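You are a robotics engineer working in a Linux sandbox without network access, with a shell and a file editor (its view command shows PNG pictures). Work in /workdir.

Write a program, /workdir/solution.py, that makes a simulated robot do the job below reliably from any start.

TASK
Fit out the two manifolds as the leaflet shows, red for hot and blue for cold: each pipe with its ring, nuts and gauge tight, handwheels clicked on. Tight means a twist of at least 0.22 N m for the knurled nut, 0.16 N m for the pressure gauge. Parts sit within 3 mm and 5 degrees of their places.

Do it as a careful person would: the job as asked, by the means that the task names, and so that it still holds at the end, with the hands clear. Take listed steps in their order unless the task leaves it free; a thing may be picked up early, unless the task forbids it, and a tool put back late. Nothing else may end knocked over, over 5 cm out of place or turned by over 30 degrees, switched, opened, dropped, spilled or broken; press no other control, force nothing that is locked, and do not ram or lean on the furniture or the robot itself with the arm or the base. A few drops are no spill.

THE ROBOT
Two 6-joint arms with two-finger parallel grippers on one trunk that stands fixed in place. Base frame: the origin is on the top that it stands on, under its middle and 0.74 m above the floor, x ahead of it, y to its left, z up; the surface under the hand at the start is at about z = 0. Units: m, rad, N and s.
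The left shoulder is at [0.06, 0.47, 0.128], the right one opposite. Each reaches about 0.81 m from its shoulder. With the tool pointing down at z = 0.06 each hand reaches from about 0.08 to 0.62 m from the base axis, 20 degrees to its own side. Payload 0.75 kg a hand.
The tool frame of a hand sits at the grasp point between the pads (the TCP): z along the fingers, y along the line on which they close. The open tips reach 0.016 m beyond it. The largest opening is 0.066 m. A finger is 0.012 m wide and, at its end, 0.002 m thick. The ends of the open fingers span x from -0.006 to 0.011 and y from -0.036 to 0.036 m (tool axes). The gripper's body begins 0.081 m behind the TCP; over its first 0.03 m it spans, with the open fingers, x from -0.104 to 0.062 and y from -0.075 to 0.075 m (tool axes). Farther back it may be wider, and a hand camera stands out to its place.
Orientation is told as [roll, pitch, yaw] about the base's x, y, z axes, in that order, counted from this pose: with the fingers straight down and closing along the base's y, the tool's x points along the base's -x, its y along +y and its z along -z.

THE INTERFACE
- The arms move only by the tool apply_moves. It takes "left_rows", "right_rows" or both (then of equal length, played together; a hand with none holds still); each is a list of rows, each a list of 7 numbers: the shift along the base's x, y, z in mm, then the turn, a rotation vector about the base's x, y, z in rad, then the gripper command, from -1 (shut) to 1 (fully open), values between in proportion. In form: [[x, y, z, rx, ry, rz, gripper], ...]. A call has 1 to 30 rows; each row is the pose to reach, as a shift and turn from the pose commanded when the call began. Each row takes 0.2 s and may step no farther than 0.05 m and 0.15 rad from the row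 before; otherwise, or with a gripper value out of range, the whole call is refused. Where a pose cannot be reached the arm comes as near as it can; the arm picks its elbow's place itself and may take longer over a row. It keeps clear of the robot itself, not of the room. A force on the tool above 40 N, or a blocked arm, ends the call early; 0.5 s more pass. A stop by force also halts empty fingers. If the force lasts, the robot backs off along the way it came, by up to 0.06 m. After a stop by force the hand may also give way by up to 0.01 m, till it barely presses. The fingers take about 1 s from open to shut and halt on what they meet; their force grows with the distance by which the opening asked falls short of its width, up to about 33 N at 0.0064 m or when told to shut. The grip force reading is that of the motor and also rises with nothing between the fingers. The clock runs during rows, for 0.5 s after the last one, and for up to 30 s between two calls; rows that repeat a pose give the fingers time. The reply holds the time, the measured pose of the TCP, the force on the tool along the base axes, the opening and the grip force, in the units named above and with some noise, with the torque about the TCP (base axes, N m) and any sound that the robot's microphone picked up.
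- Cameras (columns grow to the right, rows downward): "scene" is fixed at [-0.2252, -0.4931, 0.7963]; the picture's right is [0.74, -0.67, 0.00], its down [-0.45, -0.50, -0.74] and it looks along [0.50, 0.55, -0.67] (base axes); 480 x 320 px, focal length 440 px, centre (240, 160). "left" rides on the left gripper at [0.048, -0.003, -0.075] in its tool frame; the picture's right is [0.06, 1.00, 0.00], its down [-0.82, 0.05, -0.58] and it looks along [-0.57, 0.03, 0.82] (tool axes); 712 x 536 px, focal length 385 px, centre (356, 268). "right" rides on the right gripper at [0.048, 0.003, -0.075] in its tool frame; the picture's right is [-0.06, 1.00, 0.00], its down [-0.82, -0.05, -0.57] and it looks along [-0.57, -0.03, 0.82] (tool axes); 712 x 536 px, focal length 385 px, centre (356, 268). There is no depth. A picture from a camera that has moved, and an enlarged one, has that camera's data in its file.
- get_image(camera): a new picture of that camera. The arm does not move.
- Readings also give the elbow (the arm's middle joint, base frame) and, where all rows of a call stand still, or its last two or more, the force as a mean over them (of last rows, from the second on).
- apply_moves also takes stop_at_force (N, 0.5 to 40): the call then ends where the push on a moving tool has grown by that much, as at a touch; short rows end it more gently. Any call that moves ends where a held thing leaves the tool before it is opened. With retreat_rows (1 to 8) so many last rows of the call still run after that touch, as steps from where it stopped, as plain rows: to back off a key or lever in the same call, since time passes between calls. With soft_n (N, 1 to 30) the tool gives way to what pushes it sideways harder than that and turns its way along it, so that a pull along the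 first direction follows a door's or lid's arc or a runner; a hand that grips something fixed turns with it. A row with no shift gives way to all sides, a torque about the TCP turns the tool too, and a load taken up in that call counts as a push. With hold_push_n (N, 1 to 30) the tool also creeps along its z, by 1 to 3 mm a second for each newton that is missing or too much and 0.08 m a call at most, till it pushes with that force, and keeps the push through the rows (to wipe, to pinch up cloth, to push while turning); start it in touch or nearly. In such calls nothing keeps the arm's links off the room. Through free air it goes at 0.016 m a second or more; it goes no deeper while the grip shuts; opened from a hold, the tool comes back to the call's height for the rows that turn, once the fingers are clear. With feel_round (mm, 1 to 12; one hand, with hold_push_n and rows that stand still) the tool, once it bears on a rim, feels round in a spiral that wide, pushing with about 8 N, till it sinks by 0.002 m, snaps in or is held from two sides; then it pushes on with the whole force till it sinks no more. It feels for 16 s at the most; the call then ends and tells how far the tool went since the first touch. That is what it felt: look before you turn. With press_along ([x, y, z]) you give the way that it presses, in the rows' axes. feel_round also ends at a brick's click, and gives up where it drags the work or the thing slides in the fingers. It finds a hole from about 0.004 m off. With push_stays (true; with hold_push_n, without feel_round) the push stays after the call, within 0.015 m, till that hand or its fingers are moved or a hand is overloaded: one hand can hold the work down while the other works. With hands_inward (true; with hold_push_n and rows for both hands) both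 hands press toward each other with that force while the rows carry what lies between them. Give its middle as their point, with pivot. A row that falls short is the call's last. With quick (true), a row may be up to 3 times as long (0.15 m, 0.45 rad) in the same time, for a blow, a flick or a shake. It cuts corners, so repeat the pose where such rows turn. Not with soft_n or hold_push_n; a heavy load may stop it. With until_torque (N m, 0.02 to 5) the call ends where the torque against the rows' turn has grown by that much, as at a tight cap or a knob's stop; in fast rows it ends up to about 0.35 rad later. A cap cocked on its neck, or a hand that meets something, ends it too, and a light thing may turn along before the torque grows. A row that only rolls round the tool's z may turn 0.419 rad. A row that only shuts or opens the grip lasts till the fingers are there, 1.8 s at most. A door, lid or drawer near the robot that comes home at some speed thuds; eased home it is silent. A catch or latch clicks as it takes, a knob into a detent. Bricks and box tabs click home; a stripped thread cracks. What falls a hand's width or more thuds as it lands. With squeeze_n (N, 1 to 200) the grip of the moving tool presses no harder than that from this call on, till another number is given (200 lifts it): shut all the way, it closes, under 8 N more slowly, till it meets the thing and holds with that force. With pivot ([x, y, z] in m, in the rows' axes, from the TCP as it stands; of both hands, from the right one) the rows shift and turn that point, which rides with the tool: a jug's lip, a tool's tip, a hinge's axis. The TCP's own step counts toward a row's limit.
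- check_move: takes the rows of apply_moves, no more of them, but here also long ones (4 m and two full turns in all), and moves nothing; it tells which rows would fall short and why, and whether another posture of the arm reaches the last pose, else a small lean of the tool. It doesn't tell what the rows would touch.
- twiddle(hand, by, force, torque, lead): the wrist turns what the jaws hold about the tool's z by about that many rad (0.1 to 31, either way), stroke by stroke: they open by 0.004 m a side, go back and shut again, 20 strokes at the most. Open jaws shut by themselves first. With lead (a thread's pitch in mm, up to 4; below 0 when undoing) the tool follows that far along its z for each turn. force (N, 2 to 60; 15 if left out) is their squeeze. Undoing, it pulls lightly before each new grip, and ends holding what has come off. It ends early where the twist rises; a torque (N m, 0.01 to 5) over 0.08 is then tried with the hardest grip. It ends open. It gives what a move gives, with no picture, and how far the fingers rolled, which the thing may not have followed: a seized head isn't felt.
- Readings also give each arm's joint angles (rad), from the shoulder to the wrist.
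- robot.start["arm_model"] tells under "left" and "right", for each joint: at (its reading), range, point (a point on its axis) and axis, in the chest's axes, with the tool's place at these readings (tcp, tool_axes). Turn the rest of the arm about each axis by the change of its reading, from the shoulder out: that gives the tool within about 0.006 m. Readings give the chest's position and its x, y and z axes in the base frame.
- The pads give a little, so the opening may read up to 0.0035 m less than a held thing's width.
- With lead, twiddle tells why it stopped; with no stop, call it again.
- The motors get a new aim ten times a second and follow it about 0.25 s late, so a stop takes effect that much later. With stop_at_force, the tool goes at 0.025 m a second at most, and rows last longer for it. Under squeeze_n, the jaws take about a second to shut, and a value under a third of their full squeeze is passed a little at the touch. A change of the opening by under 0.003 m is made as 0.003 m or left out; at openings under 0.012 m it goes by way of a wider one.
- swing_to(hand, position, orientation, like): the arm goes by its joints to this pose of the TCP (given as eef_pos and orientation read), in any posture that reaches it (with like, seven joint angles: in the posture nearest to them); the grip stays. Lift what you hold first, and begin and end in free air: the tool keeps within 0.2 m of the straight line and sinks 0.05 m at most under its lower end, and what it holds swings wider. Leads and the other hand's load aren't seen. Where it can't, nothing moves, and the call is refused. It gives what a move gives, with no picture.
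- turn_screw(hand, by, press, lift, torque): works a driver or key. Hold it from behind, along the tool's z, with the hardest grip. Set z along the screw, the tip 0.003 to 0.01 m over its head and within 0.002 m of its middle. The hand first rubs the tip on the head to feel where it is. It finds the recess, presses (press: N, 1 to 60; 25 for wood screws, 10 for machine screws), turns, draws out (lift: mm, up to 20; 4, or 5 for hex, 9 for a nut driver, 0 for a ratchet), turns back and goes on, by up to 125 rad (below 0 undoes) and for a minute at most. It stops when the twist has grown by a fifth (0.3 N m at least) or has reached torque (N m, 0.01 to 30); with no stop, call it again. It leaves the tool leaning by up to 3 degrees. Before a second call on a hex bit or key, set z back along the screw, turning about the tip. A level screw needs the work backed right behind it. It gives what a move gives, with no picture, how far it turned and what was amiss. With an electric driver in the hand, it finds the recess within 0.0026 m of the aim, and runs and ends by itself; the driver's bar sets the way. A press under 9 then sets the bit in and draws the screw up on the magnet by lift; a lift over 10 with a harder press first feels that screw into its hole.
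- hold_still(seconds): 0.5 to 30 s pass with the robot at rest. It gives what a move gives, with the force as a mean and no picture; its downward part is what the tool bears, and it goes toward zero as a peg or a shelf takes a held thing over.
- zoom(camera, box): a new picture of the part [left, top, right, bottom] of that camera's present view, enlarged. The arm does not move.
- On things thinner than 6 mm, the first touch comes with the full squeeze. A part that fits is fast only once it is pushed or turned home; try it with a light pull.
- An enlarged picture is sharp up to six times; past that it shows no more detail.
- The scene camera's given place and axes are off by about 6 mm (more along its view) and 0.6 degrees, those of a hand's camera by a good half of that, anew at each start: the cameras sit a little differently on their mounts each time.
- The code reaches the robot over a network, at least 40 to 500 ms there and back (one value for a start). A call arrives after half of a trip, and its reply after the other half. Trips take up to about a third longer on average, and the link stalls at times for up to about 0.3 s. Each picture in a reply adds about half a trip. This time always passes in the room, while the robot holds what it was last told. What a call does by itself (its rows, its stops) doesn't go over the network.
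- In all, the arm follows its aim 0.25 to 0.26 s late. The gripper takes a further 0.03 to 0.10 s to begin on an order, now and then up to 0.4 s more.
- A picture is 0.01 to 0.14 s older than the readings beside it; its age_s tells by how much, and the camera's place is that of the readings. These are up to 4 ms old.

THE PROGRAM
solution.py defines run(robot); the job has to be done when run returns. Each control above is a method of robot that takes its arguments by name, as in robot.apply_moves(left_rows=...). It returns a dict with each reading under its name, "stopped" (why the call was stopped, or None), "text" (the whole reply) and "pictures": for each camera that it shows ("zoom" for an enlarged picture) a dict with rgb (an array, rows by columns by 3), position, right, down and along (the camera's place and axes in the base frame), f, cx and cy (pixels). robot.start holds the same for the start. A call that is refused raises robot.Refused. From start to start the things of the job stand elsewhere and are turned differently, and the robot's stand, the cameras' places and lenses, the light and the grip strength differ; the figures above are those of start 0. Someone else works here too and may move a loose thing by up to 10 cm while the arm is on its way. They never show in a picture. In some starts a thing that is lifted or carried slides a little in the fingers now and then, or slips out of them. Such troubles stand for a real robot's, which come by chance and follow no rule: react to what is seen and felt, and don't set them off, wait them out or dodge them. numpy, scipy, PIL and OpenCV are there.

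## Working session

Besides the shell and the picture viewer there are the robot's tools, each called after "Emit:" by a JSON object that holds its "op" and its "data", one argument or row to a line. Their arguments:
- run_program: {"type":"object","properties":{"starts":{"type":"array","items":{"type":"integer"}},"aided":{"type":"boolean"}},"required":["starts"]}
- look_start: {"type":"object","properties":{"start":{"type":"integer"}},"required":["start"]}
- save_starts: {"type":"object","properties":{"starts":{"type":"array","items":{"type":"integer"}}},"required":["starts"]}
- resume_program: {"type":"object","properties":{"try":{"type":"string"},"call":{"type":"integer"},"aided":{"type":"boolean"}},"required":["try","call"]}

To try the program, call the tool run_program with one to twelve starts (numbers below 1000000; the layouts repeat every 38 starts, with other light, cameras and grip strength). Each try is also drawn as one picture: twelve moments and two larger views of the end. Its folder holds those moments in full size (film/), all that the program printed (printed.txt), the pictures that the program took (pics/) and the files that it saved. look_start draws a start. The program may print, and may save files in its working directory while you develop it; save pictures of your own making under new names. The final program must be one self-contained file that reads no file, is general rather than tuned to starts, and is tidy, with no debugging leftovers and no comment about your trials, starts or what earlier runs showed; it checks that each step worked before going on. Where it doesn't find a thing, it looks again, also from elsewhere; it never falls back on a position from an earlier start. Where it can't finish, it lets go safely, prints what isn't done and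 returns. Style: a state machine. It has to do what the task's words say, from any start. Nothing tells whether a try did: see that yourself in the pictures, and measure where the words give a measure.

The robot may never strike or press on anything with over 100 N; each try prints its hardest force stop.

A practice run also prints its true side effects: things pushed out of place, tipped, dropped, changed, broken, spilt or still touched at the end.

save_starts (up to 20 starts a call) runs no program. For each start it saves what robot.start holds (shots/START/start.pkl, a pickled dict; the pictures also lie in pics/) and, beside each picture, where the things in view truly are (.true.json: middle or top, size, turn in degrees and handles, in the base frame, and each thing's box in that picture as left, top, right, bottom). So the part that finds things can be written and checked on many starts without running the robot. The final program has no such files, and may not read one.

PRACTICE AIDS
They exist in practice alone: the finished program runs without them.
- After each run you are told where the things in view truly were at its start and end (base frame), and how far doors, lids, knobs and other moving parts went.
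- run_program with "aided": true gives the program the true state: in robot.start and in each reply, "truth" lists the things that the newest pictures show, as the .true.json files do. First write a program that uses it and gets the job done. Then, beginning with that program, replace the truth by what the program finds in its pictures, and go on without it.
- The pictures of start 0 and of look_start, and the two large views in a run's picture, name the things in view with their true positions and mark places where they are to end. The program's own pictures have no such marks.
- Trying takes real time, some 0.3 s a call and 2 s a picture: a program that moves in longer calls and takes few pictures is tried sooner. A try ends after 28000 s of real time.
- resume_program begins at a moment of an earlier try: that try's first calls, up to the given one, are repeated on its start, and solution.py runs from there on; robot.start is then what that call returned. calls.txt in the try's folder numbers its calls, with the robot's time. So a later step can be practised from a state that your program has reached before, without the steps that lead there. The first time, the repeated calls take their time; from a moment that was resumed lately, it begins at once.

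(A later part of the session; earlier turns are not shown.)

```bash
cd /workdir; cat src/70_job.py
```

```text
# ---------------------------------------------------------------- the state machine

class Job:
    """Each state is a method that does one step, checks it, and returns the next state."""
    MOST_SETBACKS, MOST_CARRIES, MOST_VIEWS, TOO_COSTLY = 24, 12, 30, 25
    STROKE, FREE_TURN, MOST_TURN, PAD_MIDDLE = 2.72, 16.5, 36, 3.5 * MM

    def __init__(self, robot):
        self.robot, self.arms = robot, [Arm(robot, side) for side in ('left', 'right')]
        self.arm = self.mounter = self.arms[0]
        self.calibration = Calibration(self.arms)
        self.table = Table(self.calibration)
        self.scout = Scout(self.table, self.arms)
        self.seats, self.undone, self.decoys = list(SEATS), [], []
        self.part = self.hold = self.goal = self.entry = None
        self.start_seat()

    def run(self, state):
        retries = {self.approach: self.choose, self.grasp: self.choose, self.aim: self.carry, self.insert: self.carry,
                   self.set_down: self.carry, self.release: self.check, self.tighten: self.screw,
                   self.screw: self.check, self.press: self.check, self.let_go: self.skip, self.finish: None}
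        while state:
            if self.setbacks > self.MOST_SETBACKS and self.hold is None and state not in (self.finish, self.done):
                state = self.skip
            try:
                state = state()
            except (Halt, self.robot.Refused):
                state = self.recover(retries.get(state, state))

    # -- helpers

    @property
    def seat(self):
        return self.seats[0]

    def start_seat(self):
        self.setbacks, self.carries, self.turned, self.table.failed = 0, 0, 0, []

    def on_seat(self, height):
        return carry(self.calibration.plate, (*self.seat.place, height))

    def missing(self, kind):
        return sum(seat.kind is kind for seat in self.seats) - sum(part.kind is kind for part in self.table.loose)

    def holding(self):
        return abs(self.arm.opening - self.part.kind.width) < 0.004

    def held_point(self, height):
        """A point on the held part's axis, so far above its foot, in the tool's frame."""
        return carry(self.hold, (height - self.part.kind.half) * Z)

    def travel(self, goal, opening=None):
        """Takes the hand, with what it holds, to a pose."""
        arm = self.arm
        if arm.adrift:
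            self.lift(arm.tool()[2, 3] + 0.02)
        fingers = finger_points(round(max(arm.opening, opening or 0), 3))
        if self.hold is not None:
            fingers = np.r_[fingers, part_points(self.part.kind, self.hold)]
        path = Terrain(self.table).route(arm, goal, fingers)
        if opening is not None:
            arm.ask_opening(opening)
        arm.follow(path, rest=True)
        if self.hold is not None and not self.holding():
            raise Halt('the part is gone')

    def lift(self, height):
        """Raises the hand straight up until its tips are at that height."""
        rungs = ladder(self.arm, self.arm.tool(), min(height + TIPS, HIGHEST))
        if rungs:
            self.arm.follow([q for _, q in rungs], rest=True)
        self.arm.anchor()

    def use(self, arm):
        if arm is not self.arm:
            self.travel(parking(self.arm))
            self.arm = arm

    def look(self):
        """Takes a picture with the hand in use, and learns from the plate if it shows."""
        view, rods = self.arm.look(), []
        if self.calibration.place is not None:
            parts = self.table.loose + self.table.mounted
            if self.hold is not None:
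                parts = parts + [Part(self.part.kind, self.arm.tool() @ self.hold)]
            rods = moved_rods(inverse(self.calibration.plate), [part.rod() for part in parts])
        self.calibration.sight(view, rods)
        return view

    def look_out(self, arms):
        """Takes the most telling picture that one of these arms can; an arm must first see the plate."""
        terrain, choices = Terrain(self.table), []
        for arm in arms:
            need = self.table.on_plate(self.scout.cells) * 1.0 if self.calibration.count(arm) < 2 else self.scout.need
            gain, lookout = self.scout.best(arm, terrain, need)
            choices.append((gain * (1.4 if arm is self.arm else 1), arm, lookout))
        _, arm, lookout = max(choices, key=lambda choice: choice[0])
        self.use(arm)
        self.travel(lookout, FULL_OPENING)
        self.scout.note(self.look())

    def upright(self, roll, tips, x):
        """The tool straight down over the seat: its wrist rolled so, its tips at that height, the seat's axis at x."""
        at = self.on_seat(tips + TIPS)
        toward = at - self.arm.shoulder
        axes = about_z(np.arctan2(toward[1], toward[0])) @ DOWN
        axes = axes @ about_z(roll - self.arm.joints(pose(axes, at))[5])
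        return pose(axes, at - x * axes[:, 0])

    def seating(self, terrain, hold):
        seat = self.seat
        middle = self.on_seat(seat.lands + seat.kind.half)
        return terrain.placing(self.mounter, seat.kind, hold, middle, seat.rise, seat.aside)

    # -- states that find things

    def wake(self):
        for arm in self.arms:
            arm.anchor()
        return self.find_plate

    def find_plate(self):
        other = self.arms[1]
        other.follow([other.joints(parking(other))], rest=True)
        for yaw, y in itertools.product((0, -0.9, 0.9), (0.2, 0.32, 0.1)):
            self.arm.follow([self.arm.joints(pose(about_z(yaw) @ DOWN, (0.24, y, 0.3)))], rest=True)
            view = self.look()
            if self.calibration.place is not None:
                self.scout.focus(self.calibration.plate[:3, 3], 0.42)
                self.scout.note(view)
                return self.survey
        return self.finish

    def survey(self):
        for arm, count in zip(self.arms, (7, 4)):
            while sum(view.arm is arm for view in self.scout.views) < count:
                self.look_out([arm])
        return self.search

    def search(self):
        """Looks on for the parts whose places aren't known, and takes less sure finds as it goes on."""
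        table, scout = self.table, self.scout
        for _ in range(2):
            self.look_out(self.arms)
        views = [locate(view) for view in scout.views]
        fresh, scout.used = views[scout.used:], len(views)
        for view in fresh:
            table.survey(view)
        table.map()
        scout.rounds += 1
        least = max(0.65 - 0.05 * scout.rounds, 0.45)
        for kind in dict.fromkeys(seat.kind for seat in self.seats):
            for pictures, rests in ((views, kind.rests[:1]), (fresh, kind.rests[1:])):
                if self.missing(kind) > 0:
                    self.admit([part for part in table.spot(pictures, views, kind, rests) if part.score > least])
        table.map()
        wanted = any(self.missing(seat.kind) > 0 for seat in self.seats)
        if any(part.kind is self.seat.kind for part in table.loose) and (not wanted or scout.rounds > 3):
            return self.choose
        return self.search if len(views) < self.MOST_VIEWS else self.skip

    def admit(self, finds):
        """Adds as many of the finds to the loose parts as are missing, but none where something else is known to be."""
        for part in finds:
            known = self.table.loose + [decoy for decoy in self.decoys if decoy.kind is part.kind]
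            if self.missing(part.kind) > 0 and all(norm(part.at - other.at) > 0.015 for other in known):
                self.table.loose.append(part)

    def forget(self, part):
        """Drops a find that did not hold up. An unsure one is not taken for a part again."""
        self.table.loose.remove(part)
        if part.score < 0.65:
            self.decoys.append(part)

    def lost(self, place):
        self.setbacks += 1
        self.scout.focus(place, 0.14)
        return self.search

    # -- states that fetch a part

    def choose(self):
        """Plans which part to take for the next seat, with which hand and how."""
        if not self.seats:
            return self.finish
        kind = self.seat.kind
        parts = [part for part in self.table.loose if part.kind is kind]
        if not parts:
            self.scout.focus(self.calibration.plate[:3, 3], 0.42)
            return self.search
        at_seat, choices = Terrain(self.table, spare=self.on_seat(0)), []
        clearings = at_seat.clearings(self.mounter)
        for part in parts:
            terrain = Terrain(self.table, but=part)
            choices += [(cost + 1 - part.score, part, arm, tool, hold)
                        for arm in self.arms for cost, tool, hold in terrain.grasps(arm, part)]
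        best = self.TOO_COSTLY, None
        for cost, part, arm, tool, hold in sorted(choices, key=lambda choice: choice[0]):
            if arm is self.mounter and cost < best[0]:
                best = min(best, (cost + self.seating(at_seat, hold)[0] + 2 * tilt(hold) ** 2, (part, arm, tool)),
                           key=lambda item: item[0])
            if cost + RELAY_COST < best[0]:
                best = min(best, (cost + RELAY_COST + at_seat.setting_down(arm, part, hold, clearings)[0],
                                  (part, arm, tool)), key=lambda item: item[0])
        if best[1] is None:
            self.table.tread(parts[0], 0.012 + 0.003 * self.setbacks)
            self.setbacks += 1
            if parts[0].score < 0.65:
                self.forget(parts[0])
            return self.lost(parts[0].at)
        self.part, arm, self.goal = best[1]
        self.use(arm)
        return self.approach

    def approach(self):
        """Looks at the part from just above it."""
        part = self.part
        self.travel(hover_over(self.goal), part.kind.opening)
        found = self.table.identify(self.look(), part)
        change = gap(part.T, found.T)
        if found.score < 0.45:
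            self.forget(part)
            return self.lost(part.at)
        self.goal = found.T @ inverse(part.T) @ self.goal
        part.T, part.score = found.T, max(part.score, found.score)
        if norm(change[:3]) > 0.007 or norm(change[3:]) > 0.15:
            self.setbacks += 1
            return self.choose
        return self.grasp

    def grasp(self):
        arm, part = self.arm, self.part
        arm.glide(self.goal, 0.009, touch=True)
        if arm.tool()[2, 3] < self.goal[2, 3] + 0.007:
            arm.settle(self.goal, PINCH, within=1.2 * MM, touch=True)
        miss = carry(arm.tool(), PINCH) - carry(self.goal, PINCH)
        if norm(miss) > 5 * MM or miss[2] > 0.55 * part.kind.half:
            raise Halt('something is in the way')
        arm.relax()
        arm.shut()
        if not self.holding():
            arm.open(part.kind.opening)
            raise Halt('the fingers missed')
        self.carries = 0
        hold = inverse(arm.tool()) @ part.T
        if part.kind.two_way and hold[2, 2] > 0:
            hold = hold @ pose(DOWN)
        axis = unit(hold[:3, 2] * (1, 0, 1))
        self.hold = pose(align(hold[:3, 2], axis) @ hold[:3, :3], hold[:3, 3] * (1, 0, 1))
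        self.table.loose.remove(part)
        return self.carry

    def carry(self):
        """Decides whether the held part goes to its seat as it is held, or is first stood on the table to be taken anew."""
        terrain = Terrain(self.table, spare=self.on_seat(0))
        direct, self.goal = self.seating(terrain, self.hold) if self.arm is self.mounter else (np.inf, None)
        direct += 2 * tilt(self.hold) ** 2 + 0.3 * self.carries ** 2
        self.carries += 1
        if self.carries > self.MOST_CARRIES:
            return self.let_go
        if direct > RELAY_COST:
            cost, tool = terrain.setting_down(self.arm, self.part, self.hold, terrain.clearings(self.mounter))
            if cost + RELAY_COST + 1 < direct:
                self.goal = tool
                return self.set_down
        return self.aim if direct < np.inf else self.let_go

    def refit_hold(self, view):
        """Finds how the part sits in the fingers now, and rights the goal by that. Tells whether the goal still does.

        A ring's picture tells little of its angle, so it is taken to have turned only where that fits far better.
        """
        kind, before, mount = self.part.kind, self.hold, self.arm.camera.mount
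        best, least = None, 0.5
        for angle in [None] * (kind is RING) + sorted(np.arange(-6, 7) * 0.25, key=abs):
            hold = pose(about_y(angle or 0), PINCH) @ pose(at=-PINCH) @ before
            spread = np.diag([3 * MM, 0.3 * MM, 3 * MM, 0.01, 0.1 * (angle is not None), 0])[:, [0, 2, 1, 3, 4]]
            spread = np.c_[lever(inverse(hold) @ pose(at=PINCH)) @ spread, (0, 0, 0, 0, 0, 0.2)]
            fit = view.best_fit(kind.shape, inverse(mount) @ hold, spread)
            if fit.share > least:
                best, least = fit, fit.share + 0.05
            if least > 0.7:
                break
        if best is None:
            self.table.failed.append(self.goal)
            return False
        self.hold = mount @ best.T
        axes = align((self.goal @ self.hold)[:3, 2], (self.goal @ before)[:3, 2]) @ self.goal[:3, :3]
        self.goal = pose(axes, (self.goal @ before)[:3, 3] - axes @ self.hold[:3, 3])
        change = gap(before, self.hold)
        return norm(change[:3]) < 0.005 and norm(change[3:5]) < 0.12

    def set_down(self):
        """Puts the held part in a clearing, from where the mounting arm can take it well."""
        arm, kind = self.arm, self.part.kind
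        self.travel(raised(self.goal, HOVER))
        if not (self.refit_hold(self.look()) and arm.reaches(self.goal)):
            return self.carry
        arm.glide(raised(self.goal, 0.008), 0.012)
        arm.glide(raised(self.goal, -1.5 * MM), 0.004, touch=True)
        arm.relax()
        planned = self.goal @ self.hold
        self.table.loose.append(Part(kind, shifted(planned, (arm.tool() @ self.hold - planned)[:3, 3] * (1, 1, 0))))
        self.hold = None
        arm.open(kind.opening)
        self.setbacks += 1
        return self.choose

    # -- states that mount it

    def aim(self):
        """Looks at the held part and at its seat from close by."""
        seat = self.seat
        self.travel(raised(self.goal, seat.rise, seat.aside))
        view = self.look()
        if not self.holding():
            raise Halt('the part is gone')
        if not (self.refit_hold(view) and self.arm.reaches(raised(self.goal, seat.rise))):
            return self.carry
        self.entry = self.on_seat(seat.meets)
        if seat.on_pipe:
            pipe, T = PIPES[seat.manifold], pose(at=self.on_seat(0.1))
            spread = lever(pose(at=-0.035 * Z)) @ np.diag([0.4 * MM, 0.4 * MM, 0.5 * MM, 0.03, 0.03, 0])
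            rods = [Part(seat.kind, self.arm.tool() @ self.hold).rod(), (self.on_seat(0), self.on_seat(0.09), 0.012)]
            fit = view.fit(pipe.shape, inverse(view.eye) @ T, spread, (12, 10, 8, 6, 4, 3, 2, 2), moved_rods(inverse(T), rods))
            if fit.share < 0.4:
                raise Halt('the pipe does not show')
            self.entry = carry(view.eye @ fit.T, pipe.half * Z)
        return self.insert

    def insert(self):
        """Lowers the part in steps, each only a light push beyond where it is. Where it sticks, it tries to the side."""
        arm, seat = self.arm, self.seat
        guide, axes = self.held_point(seat.meets - seat.catches), self.goal[:3, :3]
        end = self.on_seat(seat.lands + seat.meets - seat.catches)

        def at(foot, side=0):
            share = (seat.catches - foot) / (seat.catches - seat.lands)
            point = self.entry + np.clip(share, 0, 1) * (end - self.entry) * (1, 1, 0) + (foot - seat.catches) * Z
            return pose(axes, point + side - axes @ guide)

        arm.glide(at(seat.meets + 0.012), 0.015)
        arm.glide(at(seat.catches + 0.004), 0.008, touch=seat.catches < seat.meets)
        foot, side, stalls = seat.catches + 0.003, 0, 0
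        arm.settle(at(foot), guide, touch=seat.catches < seat.meets)
        while stalls < 5 and self.holding():
            sliding = seat.on_pipe and seat.lands + 0.012 < foot < seat.catches - 0.006
            wanted = max(foot - (0.02 if sliding else 0.007), seat.lands + 0.005 if sliding else seat.lands - 0.002)
            arm.glide(at(wanted, side), 0.008 if sliding else 0.004, touch=True)
            miss = carry(arm.tool(), guide) - carry(at(wanted), guide)
            before, foot = foot, wanted + miss[2]
            if norm(miss[:2]) > 0.007:
                break
            if foot < seat.lands + 0.0015 or foot < seat.lands + 0.0028 and foot > before - 0.001:
                return self.release
            if foot > before - 0.002 and foot > seat.lands + 0.0028:
                side = min(0.6 + 0.7 * self.carries, 2.6) * MM * (stalls > 0) * about_z(1.9 * (stalls + self.setbacks))[:, 0]
                arm.glide(at(foot + 0.002, side), touch=True)
                stalls += 1
        raise Halt('the part did not go in')

    def release(self):
        self.arm.relax()
        self.hold = None
        self.arm.open(self.seat.kind.opening)
        return self.screw if self.seat.twist else self.press if self.seat.clicks else self.check

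    def straddle(self, roll, x):
        """Turns the open fingers round the seated part, centred so as not to drag it along, and readies them to grip."""
        arm, tips = self.arm, self.seat.tips
        arm.open(min(self.seat.kind.width + 0.013, FULL_OPENING))
        arm.settle(self.upright(arm.q[5], tips, 0), within=1.5 * MM, rest=True)
        arm.roll(roll)
        arm.settle(self.upright(roll, tips, x), within=MM)
        arm.relax()

    def screw(self):
        """Runs the part down its thread with a light grip, stroke by stroke, until it turns harder."""
        arm = self.arm
        while self.turned < self.MOST_TURN:
            self.straddle(-self.STROKE, 0.5 * MM)
            arm.shut(squeeze=14)
            if not self.holding():
                arm.open(self.seat.kind.opening)
                self.setbacks += 3
                return self.check
            while arm.q[5] < self.STROKE - 0.1:
                before, free = arm.q[5], self.FREE_TURN - self.turned
                pace, span = (0.39, free) if free > 0.5 else (0.08, 2.3)
                stopped = arm.roll(min(before + span, self.STROKE), pace, until_torque=0.12)['stopped']
                self.turned += arm.q[5] - before
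                if stopped or arm.twist > 0.17:
                    arm.relax()
                    return self.tighten
            arm.relax()
        self.turned = 0
        raise Halt('the thread does not take')

    def tighten(self):
        """Twists with the full grip, in small steps, until the wrist reads the torque that is wanted."""
        arm, seat = self.arm, self.seat
        self.straddle(arm.q[5] - np.pi * (arm.q[5] > 1.9), self.PAD_MIDDLE)
        arm.shut()
        start, twists = arm.q[5], [0, 0, 0]
        while np.mean(twists[-3:]) < seat.twist and arm.q[5] - start < 0.7 and len(twists) < 60:
            arm.roll(arm.aim[5] + np.clip((seat.twist - twists[-1]) / 5, 0.012, 0.04))
            twists.append(arm.twist)
        tight = np.mean(twists[-3:]) > 0.9 * seat.twist and self.holding()
        arm.relax()
        arm.open(seat.kind.opening)
        if not tight:
            raise Halt('it is not tight')
        return self.done

    def press(self):
        """Presses on the handwheel's hub with shut fingertips until it clicks."""
        arm, seat = self.arm, self.seat
        top = seat.lands + 2 * seat.kind.half
        self.lift(top + 0.012)
        arm.shut()
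        roll = arm.q[5]
        arm.glide(self.upright(roll, top + 0.009, self.PAD_MIDDLE), 0.01)
        arm.settle(self.upright(roll, top + 0.007, self.PAD_MIDDLE), within=MM)
        for depth in np.arange(0.003, 0.026, 0.0025):
            clicked = 'snap' in arm.glide(self.upright(roll, top - depth, self.PAD_MIDDLE), 0.005, touch=True)['text']
            if clicked or arm.push > 35:
                break
        self.lift(top + 0.02)
        if not clicked:
            raise Halt('there was no click')
        return self.done

    def check(self):
        """Looks whether the part sits on its seat."""
        seat, kind = self.seat, self.seat.kind
        part = Part(kind, pose(at=self.on_seat(seat.lands + kind.half)))
        for roll in (self.arm.q[5], wrap(self.arm.q[5] + 2)):
            tips = max(part.at[2] + kind.half + 0.03, seat.meets + 0.012)
            self.travel(self.upright(np.clip(roll, -2.6, 2.6), tips, -0.012), FULL_OPENING)
            if self.table.seated(self.look(), part):
                return self.screw if seat.twist else self.press if seat.clicks else self.done
        return self.lost(part.at)

    def done(self):
        seat = self.seat
        self.table.mounted.append(Part(seat.kind, pose(at=self.on_seat(seat.home + seat.kind.half))))
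        self.seats.pop(0)
        self.start_seat()
        return self.choose

    # -- states for when things go wrong, and the end

    def recover(self, retry):
        """Backs off after a halt, and goes on with the state 'retry' unless the part was dropped."""
        arm = self.arm
        self.setbacks += 1
        self.table.failed.append(arm.tool() if self.goal is None else self.goal)
        place = arm.tool()[:3, 3]
        try:
            arm.relax()
            if self.hold is None and arm.grip < -0.9:
                arm.open(min(arm.opening + 0.012, FULL_OPENING))
            self.lift(place[2] + 0.03)
        except (Halt, self.robot.Refused):
            self.setbacks += 1
        if self.hold is not None and not self.holding():
            self.hold = None
            over_seat = arm is self.mounter and norm((place - self.on_seat(0))[:2]) < 0.02
            return self.check if over_seat else self.lost(place)
        return retry

    def let_go(self):
        """Lays a part that can't be stood upright on the table just as it is held."""
        arm, kind, axes = self.arm, self.part.kind, self.arm.tool()[:3, :3]
        lowest = (np.r_[finger_points(kind.opening), part_points(kind, self.hold)] @ axes[2]).min()
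        terrain = Terrain(self.table)
        tools = [pose(about_z(spin) @ axes, place + (0.002 - lowest) * Z)
                 for place in terrain.clearings(arm) for spin in SPINS[::2]]
        tool = min(tools, key=lambda T: terrain.rate(arm, T, kind.opening, raised(T, HOVER)), default=arm.tool())
        try:
            self.travel(raised(tool, HOVER))
            arm.glide(tool, 0.008, touch=True)
        finally:
            self.hold = None
            arm.open(kind.opening)
        return self.lost(tool[:3, 3])

    def skip(self):
        """Gives up the present seat and those that build on it."""
        if self.calibration.place is None or not self.seats:
            return self.finish
        self.undone += [seat for seat in self.seats if seat.place == self.seat.place]
        self.seats = [seat for seat in self.seats if seat not in self.undone]
        self.start_seat()
        return self.choose

    def finish(self):
        for seat in self.undone + self.seats:
            print('Not done:', seat.name)
        if self.calibration.place is not None:
            self.travel(parking(self.arm))
        return None


def run(robot):
    job = Job(robot)
    job.run(job.wake)
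```

```bash
cd /workdir; cat src/40_arm.py; cat dev/drive.py dev/drops.py dev/ed.py
```

```text
# ---------------------------------------------------------------- arms

FINGER_TIP = np.array([[9, 0, 15.56], [-1.48, -0.09, 15.54]]) * MM
FINGER_INNER = np.array([[-1.48, -0.09, 15.54], [-23.12, 6.01, -43.45]]) * MM
FINGER_OUTER = np.array([[7.84, 1.64, 17.37], [15.97, 18.78, -22.67]]) * MM
FINGER_TINT = np.array([1.055, 1, 0.97])
BASE_RADIUS, TURRET_RADIUS, MAST_RADIUS = 0.105, 0.065, 0.052


class Halt(Exception):
    """A move did not get to its end."""


class HandCamera:
    """Knows where the camera sits on its gripper, and its colour cast; the fingers in a picture tell both."""

    def __init__(self, sign, picture, tool, opening):
        view = View(picture)
        self.given = pose(tool[:3, :3].T @ view.given[:3, :3], (0.048, -0.00285 * sign, -0.0754))
        self.given_shift = view.given[:3, 3] - (tool @ self.given)[:3, 3]
        right, along = unit(np.array([0.06 * sign, 0.998, 0])), unit(np.array([-0.574, 0.0345 * sign, 0.818]))
        axes = Rotation.from_matrix(np.array([right, np.cross(along, right), along]).T).as_matrix()
        self.mount = self.measure_mount(view, inverse(pose(axes, self.given[:3, 3])), opening)
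        self.mask_fingers(view, opening)
        self.sample = view
        fingers = view.rgb[:330][cv2.erode(1 - view.free, np.ones((25, 25), np.uint8))[:330] > 0].mean(0)
        self.balance = FINGER_TINT * fingers[1] / fingers

    @staticmethod
    def measure_mount(view, tool, opening):
        fingers = Shape()
        for side in (1, -1):
            for edge, outward, count, ends in ((FINGER_TIP, Y * side, 8, (0.15, 0.85)),
                                               (FINGER_INNER, Y * side, 30, (0.03, 1)), (FINGER_OUTER, -X, 30, (0.04, 1))):
                a, b = (edge + Y * opening / 2) * (1, side, 1)
                fingers.line(a + ends[0] * (b - a), a + ends[1] * (b - a), outward, LIGHT, count)
        points, _, normals = view.project(tool, fingers.fixed)
        light = cv2.GaussianBlur(np.log(view.rgb.sum(2) + 25), (0, 0), 1.5)
        slopes = np.dstack([cv2.Sobel(light, -1, 1, 0), cv2.Sobel(light, -1, 0, 1)]) / 8
        shifts = grid(*[np.arange(-14, 14.1, 0.8) * MM] * 3)
        scores = sum(np.clip(-view.sample(slopes, view.pixel(point + shifts @ tool[:3, :3].T)) @ normal, -0.05, 0.1)
                     for point, normal in zip(points, normals))
        spread, fits = lever(inverse(tool)) @ np.diag([6 * MM] * 3 + [0.01] * 3), []
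        for _ in range(6):
            best = shifts[scores.argmax()]
            scores[norm(shifts - best) < 2 * MM] = -np.inf
            fits.append(view.fit(fingers, tool, spread, (6, 5, 4, 3, 2, 2, 2, 2), start=np.linalg.solve(spread, np.r_[best, 0, 0, 0])))
        return inverse(max(fits, key=lambda fit: fit.found).T)

    def read_tool(self, view):
        """The tool's pose as the motors read it when the picture was taken."""
        return shifted(view.given, -self.given_shift) @ inverse(self.given)

    def mask_fingers(self, view, opening):
        shoulder = FINGER_OUTER[0] + 0.7 * (FINGER_OUTER[1] - FINGER_OUTER[0])
        root = FINGER_INNER[0] + 1.3 * (FINGER_INNER[1] - FINGER_INNER[0])
        outline = np.array([root, *FINGER_TIP[::-1], FINGER_OUTER[0], shoulder, shoulder + 0.2 * Y, root + 0.2 * Y])
        for side in (1, -1):
            pixels = view.pixel(carry(inverse(self.mount), (outline + Y * opening / 2) * (1, side, 1)))
            cv2.fillPoly(view.free, [np.round(pixels).astype(np.int32)], 0)
        view.free = cv2.erode(view.free, np.ones((9, 9), np.uint8))


class Arm:
    """One arm. Poses are true ones; joint angles are as read, mirrored so that both arms have the same formulas.

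    'errors' holds what the readings miss: six joint offsets, the sag of four joints and the shoulder's shift.
    'aim' is the commanded joint angles. Weight and friction leave each joint off its aim by a lag: one when its
    angle rises and one when it falls, each growing with the joint's load.
    """
    ERROR_SPREAD = np.array([0.025, 0.03, 0.03, 0.06, 0.06, 0.06, 0.05, 0.08, 0.15, 0.15, 0.003, 0.003, 0.003])
    LOW, HIGH = np.array([-2.9, -1.7, 0.25, -1.3, 0.2, -2.92]), np.array([2.9, 1.12, 3.0, 1.3, 2.12, 2.92])
    LAGS = np.array([[-3.2, 0, -2.8, -2.8, -3.7, -3.8], [3, 34.4, 14.7, 3.5, 4, 3.5]]) / 1000
    LAGS_PER_LOAD = np.array([[0, 31, 0, 65, 50, 0], [0, 81, 0, 65, 45, 0]]) / 1000

    def __init__(self, robot, side):
        self.robot, self.side, self.sign = robot, side, 1 if side == 'left' else -1
        model, chest = robot.start['arm_model'][side], np.array(robot.start['chest position'])
        points, at = np.array(model['point']) + chest, model['at']
        self.shoulder, upper = points[1], points[3] - points[1]
        self.lengths = norm(upper), norm(points[5] - points[3]), norm(model['tcp'] + chest - points[5])
        self.crook = np.arctan2(upper @ about_z(at[0] * np.sign(model['axis'][0][2]))[:, 0], upper[2]) - at[1]
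        self.errors, self.slack, self.slack_at = np.zeros(13), np.zeros(6), np.zeros(6)
        self.grip, self.doubt, self.adrift = 1.0, np.zeros(6), True
        self.take(robot.start)
        self.aim = self.q.copy()
        self.camera = HandCamera(self.sign, robot.start['pictures'][side], self.forward(self.q), self.opening)

    # -- kinematics

    def chain(self, q):
        """Each joint's place and axis, and the tool's pose."""
        heading = about_z(q[0])
        forearm = heading @ about_y(q[1] + q[2])
        rolled = forearm @ about_z(q[3])
        axes = rolled @ about_y(q[4]) @ about_z(q[5])
        elbow = self.shoulder + self.lengths[0] * (heading @ about_y(q[1] + self.crook))[:, 2]
        wrist = elbow + self.lengths[1] * forearm[:, 2]
        return (np.array([self.shoulder, self.shoulder, elbow, wrist, wrist, wrist]),
                np.array([Z, heading[:, 1], heading[:, 1], forearm[:, 2], rolled[:, 1], axes[:, 2]]),
                pose(axes, wrist + self.lengths[2] * axes[:, 2]))

    def forward(self, q):
        return self.chain(q)[2]

    def backward(self, T):
        upper, fore, hand = self.lengths
        wrist = T[:3, 3] - hand * T[:3, 2] - self.shoulder
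        bend = np.arccos(np.clip((wrist @ wrist - upper ** 2 - fore ** 2) / (2 * upper * fore), -1, 1))
        rise = np.arctan2(norm(wrist[:2]), wrist[2]) - np.arctan2(fore * np.sin(bend), upper + fore * np.cos(bend))
        heading = np.arctan2(wrist[1], wrist[0])
        W = (about_z(heading) @ about_y(rise + bend)).T @ T[:3, :3]
        flip = 1 if W[0, 2] >= 0 else -1
        return np.array([heading, rise - self.crook, bend + self.crook, np.arctan2(flip * W[1, 2], flip * W[0, 2]),
                         flip * np.arccos(np.clip(W[2, 2], -1, 1)), np.arctan2(flip * W[2, 1], -flip * W[2, 0])])

    def loads(self, q):
        """For each joint, the lever of the weight that it bears, less its usual value."""
        places, axes, tool = self.chain(q)
        masses = places[3] + np.outer([0.3, 0.4, 1, 1], carry(tool, (-0.01, 0, -0.1)) - places[3])
        return np.r_[0, (np.cross(masses - places[1:5], -Z) * axes[1:5]).sum(1) - (0.35, 0.25, 0, 0), 0]

    def modelled(self, q):
        """The tool's pose by the error model, and how each of the errors nudges it."""
        loads = self.loads(q)
        places, axes, tool = self.chain(q + self.errors[:6] + np.r_[0, self.errors[6:10], 0] * loads)
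        turns = np.c_[np.cross(axes, tool[:3, 3] - places) @ tool[:3, :3], axes @ tool[:3, :3]]
        effects = np.r_[turns, turns[1:5] * loads[1:5, None], np.c_[tool[:3, :3], np.zeros((3, 3))]]
        return shifted(tool, self.errors[10:]), effects.T

    def tool(self, q=None):
        """The tool's true pose: the model's, with what the last sight of the plate nearby left unexplained."""
        q = self.q if q is None else q
        return self.modelled(q)[0] @ nudge(self.slack * np.exp(-(norm(q - self.slack_at) / 0.7) ** 2))

    def joints(self, T):
        q = wanted = self.backward(T)
        for _ in range(4):
            q = q + wrap(wanted - self.backward(self.tool(q)))
        return q

    def reaches(self, T, margin=0.0):
        q = self.backward(T) - self.errors[:6]
        return bool(np.all((q > self.LOW + margin) & (q < self.HIGH - margin))) and q[2] > self.crook + 0.3 + margin

    # -- motion

    def take(self, reply):
        axes = Rotation.from_euler('xyz', reply[self.side + '_orientation']).as_matrix() @ DOWN
        self.q = self.backward(pose(axes, reply[self.side + '_eef_pos']))
        self.opening, self.push = reply[self.side + '_grip_width'], reply[self.side + '_wrist_force'][2]
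        self.twist, self.posture = -axes[:, 2] @ reply[self.side + '_wrist_torque'], reply[self.side + '_joint angles']
        return reply

    def band(self, q):
        """How far each joint comes to rest from its aim when it rises and when it falls."""
        return self.LAGS + self.LAGS_PER_LOAD * self.loads(q)

    def anchor(self):
        """In free air, commands the aim outright if a stop has left it in doubt."""
        if self.adrift:
            T = self.forward(self.aim)
            angles = Rotation.from_matrix(T[:3, :3] @ DOWN).as_euler('xyz')
            try:
                self.take(self.robot.swing_to(hand=self.side, position=T[:3, 3].tolist(), orientation=angles.tolist(),
                                              like=list(self.posture)))
                self.doubt, self.adrift = np.zeros(6), False
            except self.robot.Refused:
                self.lose_aim(self.q - self.band(self.q).mean(0))

    def lose_aim(self, guess):
        self.aim, self.adrift = guess, True
        self.doubt = self.doubt + np.array([0.008, 0.02, 0.015, 0.008, 0.008, 0.02]) ** 2

    def learn(self, goal, travel):
        """A Kalman filter that corrects the aim by where the joints that moved have come to rest."""
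        moved, surprise = abs(travel) > 0.015, self.q - goal
        self.doubt = self.doubt + moved * (0.0003 ** 2 + 0.1 * np.maximum(surprise ** 2 - 0.012 ** 2, 0))
        gain = moved * self.doubt / (self.doubt + 0.0035 ** 2)
        self.aim, self.doubt = self.aim + gain * surprise, self.doubt * (1 - gain)

    def steps(self, a, b):
        """The poses from one set of joint angles to the next, each within a row's limits of the one before."""
        widest, count = 0.4 if np.array_equal(a[:5], b[:5]) else 0.145, 1
        while True:
            poses = [self.forward(q) for q in np.linspace(a, b, count + 1)]
            gaps = np.array([gap(A, B) for A, B in zip(poses, poses[1:])])
            worst = max(norm(gaps[:, :3]).max() / 0.047, norm(gaps[:, 3:]).max() / widest, abs(b - a).max() / count / 0.4)
            if worst <= 1:
                return poses[1:]
            count = int(count * worst) + 1

    def send(self, aims, **options):
        """Commands joint aims. Raises Halt at any stop but one on the torque that was asked for."""
        poses = [self.forward(self.aim)] + [T for a, b in zip([self.aim] + aims, aims) for T in self.steps(a, b)]
        for first in range(0, len(poses) - 1, 30):
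            origin = poses[first]
            rows = [[*((T[:3, 3] - origin[:3, 3]) / MM).tolist(), *rotvec(T[:3, :3] @ origin[:3, :3].T).tolist(), self.grip]
                    for T in poses[first + 1:first + 31]]
            reply = self.take(self.robot.apply_moves(**{self.side + '_rows': rows}, **options))
            if reply['stopped']:
                break
        self.aim = aims[-1].copy()
        if 'torque grew' in (reply['stopped'] or ''):
            self.lose_aim(np.r_[self.aim[:5], self.q[5] - 0.02])
        elif reply['stopped']:
            self.lose_aim(self.q - self.band(self.q).mean(0))
            raise Halt(reply['stopped'])
        return reply

    def follow(self, path, rest=False, touch=False):
        """Moves through joint angles, aiming beyond them by the lags. With 'rest' it then takes the strain off.

        Friction best holds a joint still when it is aimed midway between its lags.
        Unless the tool may 'touch' something, where it ends is checked, and tells more about the aim.
        """
        q, aim, travel, aims = self.q, self.aim, np.zeros(6), []
        for goal in path:
            rising, falling = self.band(goal)
            step = np.where(abs(goal - q) > np.where(travel, 0.0008, 0.0013), goal - q, 0)
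            aim = np.select([step > 0, step < 0, travel == 0],
                            [goal - rising, goal - falling, q - (rising + falling) / 2], aim)
            q, travel = q + step, np.where(step * travel < 0, step, travel + step)
            aims.append(aim)
        if rest:
            aims += [aim, aim, aim + (q - self.band(q).mean(0) - aim) * (0, 0.6, 0.5, 0, 0, 0)]
        reply = self.send(aims)
        if not touch:
            if norm((self.forward(q) - self.forward(self.q))[:3, 3]) > 0.03:
                self.lose_aim(self.q - self.band(self.q).mean(0))
                raise Halt('the arm fell short')
            self.learn(q, travel)
        return reply

    def relax(self):
        """Aims at where the arm is, so that it neither presses nor creeps."""
        self.send([self.q - self.band(self.q).mean(0)])

    def roll(self, angle, pace=0.39, **options):
        angles = np.linspace(self.aim[5], angle, int(abs(angle - self.aim[5]) / pace) + 2)[1:]
        return self.send([np.r_[self.aim[:5], each] for each in angles], **options)

    def straight(self, T, pace=0.03, since=None):
        """The joint path along a straight line to T, at 'pace' a row and slower at its end."""
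        q = self.q if since is None else since
        start, end = self.tool(q), self.joints(T)
        count = int(max(norm(T[:3, 3] - start[:3, 3]) / pace, abs(end - q).max() / 0.13)) + 1
        shares = np.r_[np.arange(1, count), count - 0.25, count] / count
        swing = rotvec(T[:3, :3] @ start[:3, :3].T)
        return [self.joints(pose(turn(swing * share) @ start[:3, :3], start[:3, 3] + share * (T[:3, 3] - start[:3, 3])))
                for share in shares]

    def glide(self, T, pace=0.03, **options):
        return self.follow(self.straight(T, pace), **options)

    def settle(self, T, point=np.zeros(3), within=0.6 * MM, **options):
        """Brings a point that rides with the tool to where it is with the tool at T, by a few small moves."""
        goal = T
        for count in range(5):
            miss = carry(self.tool(), point) - carry(T, point)
            if norm(miss * (1, 1, 0.5)) < within:
                break
            goal = shifted(goal, -0.4 * (count > 1) * np.clip(miss, -0.004, (0.004, 0.004, 0.001)))
            self.glide(goal, 0.01, **options)

    def ask_opening(self, opening):
        """The fingers go there during the next move."""
        self.grip = float(np.clip(2 * opening / FULL_OPENING - 1, -1, 1))

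    def open(self, opening):
        self.ask_opening(opening)
        self.send([self.aim])

    def shut(self, squeeze=200):
        self.ask_opening(0)
        self.send([self.aim], squeeze_n=squeeze)

    def look(self):
        view = View(self.robot.get_image(camera=self.side)['pictures'][self.side], self.camera.balance)
        self.camera.mask_fingers(view, self.opening)
        self.q = self.backward(self.camera.read_tool(view))
        view.arm, view.q = self, self.q
        return locate(view)


def locate(view):
    """Gives a picture its 'eye', the true pose of the camera that took it, as far as that is known by now."""
    view.eye = view.arm.tool(view.q) @ view.arm.camera.mount
    return view


"""Dev driver: runs the Job with a log, a trace file (with truth, if aided) and saved states."""
import lib
from lib import *
import traceback,gzip,resource
NAME={'pipe':'pipe stub','ring':'copper ring','nut':'knurled nut','handwheel':'valve handwheel','gauge':'pressure gauge'}
SHARED={id(o):f's{i}' for i,o in enumerate(list(SEATS)+[RING,NUT,GAUGE,*PIPES.values(),*WHEELS.values()])}
UNSHARED={f's{i}':o for i,o in enumerate(list(SEATS)+[RING,NUT,GAUGE,*PIPES.values(),*WHEELS.values()])}
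def f1(v,k=1000): return '['+' '.join('%.1f'%(x*k) for x in np.ravel(v))+']'
class Tr:
    f=None;job=None;robot=None;Y=None
    @classmethod
    def say(c,*a):
        if c.f: print(*a,file=c.f,flush=True)
    @classmethod
    def W(c):
        """true base frame -> my frame"""
        return c.job.calibration.plate@pose(at=(-.315,.225-c.Y,0))
    @classmethod
    def truth(c,kind,at):
        tr=getattr(c.robot,'truth',None) or []
        if c.Y is None or not tr: return ''
        ts=[(carry(c.W(),t['centre'])-at,t) for t in tr if t['name']==NAME[kind.name.split()[-1]]]
        if not ts: return 'T:none'
        d,t=min(ts,key=lambda x:norm(x[0]));return f"T-me {f1(d)} tilt {t['tilt']}"
class P(pickle.Pickler):
    def persistent_id(s,o):
        if isinstance(o,(Logged,Replay)): return 'robot'
        if id(o) in SHARED: return SHARED[id(o)]
        if o is Tr.job.table.cells: return 'cells'
        if o is Tr.job.scout.shown: return 'shown'
def savejob(job,state):
    os.makedirs('states',exist_ok=True);views=job.scout.views
    if state not in ('search',): job.scout.views=[]
    smp=[a.camera.sample for a in job.arms]
    for a in job.arms: a.camera.sample=None
    with gzip.open(f'states/{job.robot.n:04d}_{state}.pkl','wb',1) as f: P(f).dump((job,Tr.Y))
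    job.scout.views=views
    for a,s in zip(job.arms,smp): a.camera.sample=s
UPGRADE={}
def loadjob(run,n,robot):
    path=sorted(glob.glob(f'/workdir/runs/{run}/states/{n:04d}_*.pkl'),key=os.path.getmtime)[-1]
    class U(pickle.Unpickler):
        def persistent_load(s,i):
            if i=='robot': return robot
            if i=='cells': return grid(*(Table.CORNER[k]+Table.CELL*np.arange(Table.SIZE[k]) for k in (0,1)),[0])
            return UNSHARED.get(i)
    job,Tr.Y=U(gzip.open(path)).load()
    start=pickle.load(open(f'/workdir/runs/{run}/first.pkl','rb'))
    for a in job.arms:
        v=View(start['pictures'][a.side]);a.camera.mask_fingers(v,.066);a.camera.sample=v
    for k,v in UPGRADE.items():
        for o in eval(k): [o.__dict__.setdefault(a,b) for a,b in v.items()]
    job.scout.shown=Scout(job.table,job.arms).shown;Tr.job=job;job.first=start
    return job,path.split('/')[-1][5:-4]
STATES='wake find_plate survey search choose approach grasp carry set_down aim insert release screw tighten press check done let_go skip finish'.split()
def wrapstate(name):
    fn=getattr(Job,name)
    def w(s):
        r=s.robot;t0=time.process_time()
        if Tr.Y is None:
            ys=[t['centre'][1] for t in getattr(r,'truth',None) or [] if t['name']=='pipe stub' and abs(t['centre'][2]-.044)<.002]
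            if ys: Tr.Y=min((.315,.365,.415,.465),key=lambda y:abs(y-np.median(ys)))
        if Tr.f and name in ('choose','search','carry','screw','press') and isinstance(r,Logged): savejob(s,name)
        Tr.say(f"{r.n} t{r.last['time']:.0f} {name.upper()} {s.arm.side[0]} {s.seats[0].name if s.seats and name=='choose' else ''}")
        try: nxt=fn(s)
        except Halt as e: Tr.say(f'   !! HALT {r.n} {e}');Tr.events.append(f'{r.n}:{name}:{str(e)[-28:] if len(str(e))<40 else str(e)[28:70]}');raise
        except r.Refused as e: Tr.say(f'   !! REFUSED {r.n} {e}');Tr.events.append(f'{r.n}:{name}:REFUSED {str(e)[:80]}');raise
        Tr.cpu[name]=Tr.cpu.get(name,0)+time.process_time()-t0
        a=s.arm
        if name=='search':
            for p in s.table.loose: 
                if not hasattr(p,'told'): p.told=1;Tr.say(f'   found {p.kind.name} {f1(p.at)} lean {lean(p.axis):.1f} s {p.score:.2f}')
        if name=='choose' and nxt==s.approach: Tr.say(f'   {a.side} {f1(s.part.at)} tilt {tilt(s.goal):.2f} q {f1(a.backward(s.goal),1)} crowd {Terrain(s.table,but=s.part).crowding(a,s.goal,finger_points(s.part.kind.opening)):.1f}')
        if name=='grasp': Tr.say(f'   miss {f1(gap(s.goal,a.tool())[:3])} w {a.opening} hold {f1(s.hold[:3,3])}')
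        if name=='aim' and nxt==s.insert: Tr.say(f'   entry {f1(s.entry-s.on_seat(s.seat.meets))} slack {f1(a.slack[:3])} tilt {tilt(s.goal):.2f} q5 {a.q[5]:.1f}')
        if name=='insert': Tr.say(f'   foot {f1(carry(a.tool(),s.held_point(0))-s.on_seat(s.seat.lands))} F {a.push}')
        if nxt and (nxt.__name__ in ('search','skip') and name not in('survey','search') or nxt.__name__ in('set_down','carry') and name!='grasp'): Tr.events.append(f'{r.n}:{name}>{nxt.__name__}')
        return nxt
    w.__name__=name;setattr(Job,name,w)
Tr.events=[];Tr.cpu={}
for _n in STATES: wrapstate(_n)
_ex=Table.examine
def examine(s,view,part,*a,**k):
    p=_ex(s,view,part,*a,**k);Tr.say(f'   examine {Tr.robot.n} {part.kind.name} s {p.score:.2f} moved {f1(p.at-part.at)} {Tr.truth(p.kind,p.at)}');return p
Table.examine=examine
_rh=Job.refit_hold
def refit_hold(s,view):
    b=s.hold;Tr.fits=[];ok=_rh(s,view);g=gap(b,s.hold)
    Tr.say(f"   hold {Tr.robot.n} share {max(f.share for f in Tr.fits):.2f} shift {f1(s.hold[:3,3]-b[:3,3])} turn {norm(g[3:5])*57.3:.1f} {Tr.truth(s.part.kind,(s.arm.tool()@s.hold)[:3,3])}");return ok
Job.refit_hold=refit_hold
_fit=View.fit;Tr.fits=[]
def fit(s,*a,**k):
    f=_fit(s,*a,**k);Tr.fits=Tr.fits[-20:]+[f];return f
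View.fit=fit
_si=Calibration.sight
def sight(s,view,*a):
    ok=_si(s,view,*a);f=Tr.fits[-1]
    if Tr.f and not ok and f.found>40: Tr.say(f'   nosight {Tr.robot.n} {f.found} {f.share:.2f}')
    return ok
Calibration.sight=sight
_roll=Arm.roll
def roll(s,angle,*a,**k):
    r=_roll(s,angle,*a,**k)
    if k: Tr.say(f'   stroke to {s.q[5]:.2f} w {s.opening} off {f1(s.tool()[:3,3]-Tr.job.on_seat(0))}')
    elif s.grip<-.9: Tr.f and print(f' {s.twist:.2f}',end='',file=Tr.f)
    return r
Arm.roll=roll
def drive(robot,resume=None,until=None):
    robot=Logged(robot,resume[1] if resume else 0);Tr.robot=robot;Tr.f=open('trace.txt','w')
    try:
        if resume: job,state=loadjob(*resume[:2],robot);state=resume[2] if len(resume)>2 else state;first=job.__dict__.pop('first')
        else: job=Tr.job=Job(robot);state='wake';first=robot.start
        pickle.dump({'pictures':{k:first['pictures'][k] for k in('left','right')}},open('first.pkl','wb'))
        if until: job.seats=job.seats[:until] if isinstance(until,int) else [s for s in job.seats if until(s)]
        job.run(getattr(job,state))
    except Exception as e: print("CRASH",repr(e)[:200]);Tr.say(traceback.format_exc())
    print('t',robot.last['time'],'calls',robot.n,'left',len(job.seats),'undone',len(job.undone),'|'.join(Tr.events)[:500])
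    Tr.say('cpu',{k:round(v) for k,v in Tr.cpu.items()},'MB',resource.getrusage(0).ru_maxrss//1024)
"""Practice only: opens the fingers in mid-carry, as a slip would."""
from drive import *
import random
class Drop:
    plan={};armed=None;rng=random.Random(0);last=None
_travel=Job.travel
def travel(s,goal,opening=None):
    key=SEATS.index(s.seat) if s.seats else None
    if s.hold is not None and key in Drop.plan:
        Drop.armed=(Drop.plan.pop(key),s.part.kind.width,s.arm.side)
    try: return _travel(s,goal,opening)
    finally: Drop.armed=None
Job.travel=travel
def apply_moves(s,**kw):
    call=Logged.__getattr__(s,'apply_moves')
    if not Drop.armed: return call(**kw)
    share,width,side=Drop.armed;rows=kw.get(side+'_rows')
    if not rows or len(rows)<7: return call(**kw)
    Drop.armed=None;k=int(share*(len(rows)-6))
    rows=[r[:6]+[2*(width+.008)/.066-1 if i>=k else r[6]] for i,r in enumerate(rows[:k+4])]
    rep=call(**{side+'_rows':rows});text=rep['text']
    rep=dict(call(**{side+'_rows':[[0]*6+[-1]]}));rep['stopped']='the held thing left the tool (forced)'
    Drop.last=Tr.job.part;Tr.say(f"   FORCED DROP {s.n} {Tr.job.part.kind.name} row {k} hand {f1(rep[side+'_eef_pos'])} {'thud' in text}");return rep
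Logged.apply_moves=apply_moves
def collect(robot,seed):
    """drops every part once, notes where it lands, takes pictures of it"""
    Drop.rng.seed(seed);Drop.plan={i:Drop.rng.random() for i in range(15)}
    def lost(s,place):
        part=Drop.last;Drop.last=None
        if part is None: s.scout.focus(place,.14);s.setbacks+=1;return s.search
        s.travel(parking(s.arm),FULL_OPENING);s.robot.get_image(camera='scene');ts=list(s.robot.truth)
        s.scout.focus(place,.14)
        try: s.look_out(s.arms[:1]);ts+=s.robot.truth
        except Halt: pass
        name=NAME[part.kind.name.split()[-1]];known=[p.at for p in s.table.loose+s.table.mounted]
        ts=[t for t in ts if t['name']==name and all(norm(carry(Tr.W(),t['centre'])-k)>.012 for k in known)]
        if not ts: Tr.say('   LANDED',part.kind.name,'unseen')
        else:
            t=ts[0];at=carry(Tr.W(),t['centre']);Tr.say('   LANDED',part.kind.name,t['centre'],'tilt',t['tilt'],'yaw',t['yaw'],'from',f1(place),'plate',bool(s.table.on_plate(at)))
            s.table.mounted.append(Part(part.kind,pose(at=at)))
            if t['tilt']>10:
                s.use(s.arms[0]);az=np.arctan2(*(at-s.arm.shoulder)[1::-1])
                for yaw,hh in ((0,.11),(1.7,.11),(-1.5,.24)):
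                    T=down(at*(1,1,0)+hh*Z,az+yaw)
                    if s.arm.reaches(T,.05) and Terrain(s.table).crowding(s.arm,T,finger_points(.066),True)<2:
                        s.travel(T,FULL_OPENING);s.look();Tr.say('   SHOT',s.robot.n,part.kind.name,t['centre'],t['tilt'],t['yaw'])
                savejob(s,'shots')
        s.seats.pop(0);s.start_seat();return s.choose
    Job.lost=lost;drive(robot)
V,F,P,A,S,T,L,J=['/workdir/src/'+n+'.py' for n in '20_vision 30_fixture 35_parts 40_arm 50_survey 55_table 60_plan 70_job'.split()]
def sub(path, old, new):
    s=open(path).read()
    assert s.count(old)==1, (path, old[:70], s.count(old))
    open(path,'w').write(s.replace(old,new))
def between(path, a, b, new):
    s=open(path).read()
    assert s.count(a)==1,(a,s.count(a))
    i=s.index(a);j=s.index(b,i+len(a))
    open(path,'w').write(s[:i]+new+s[j:])
```

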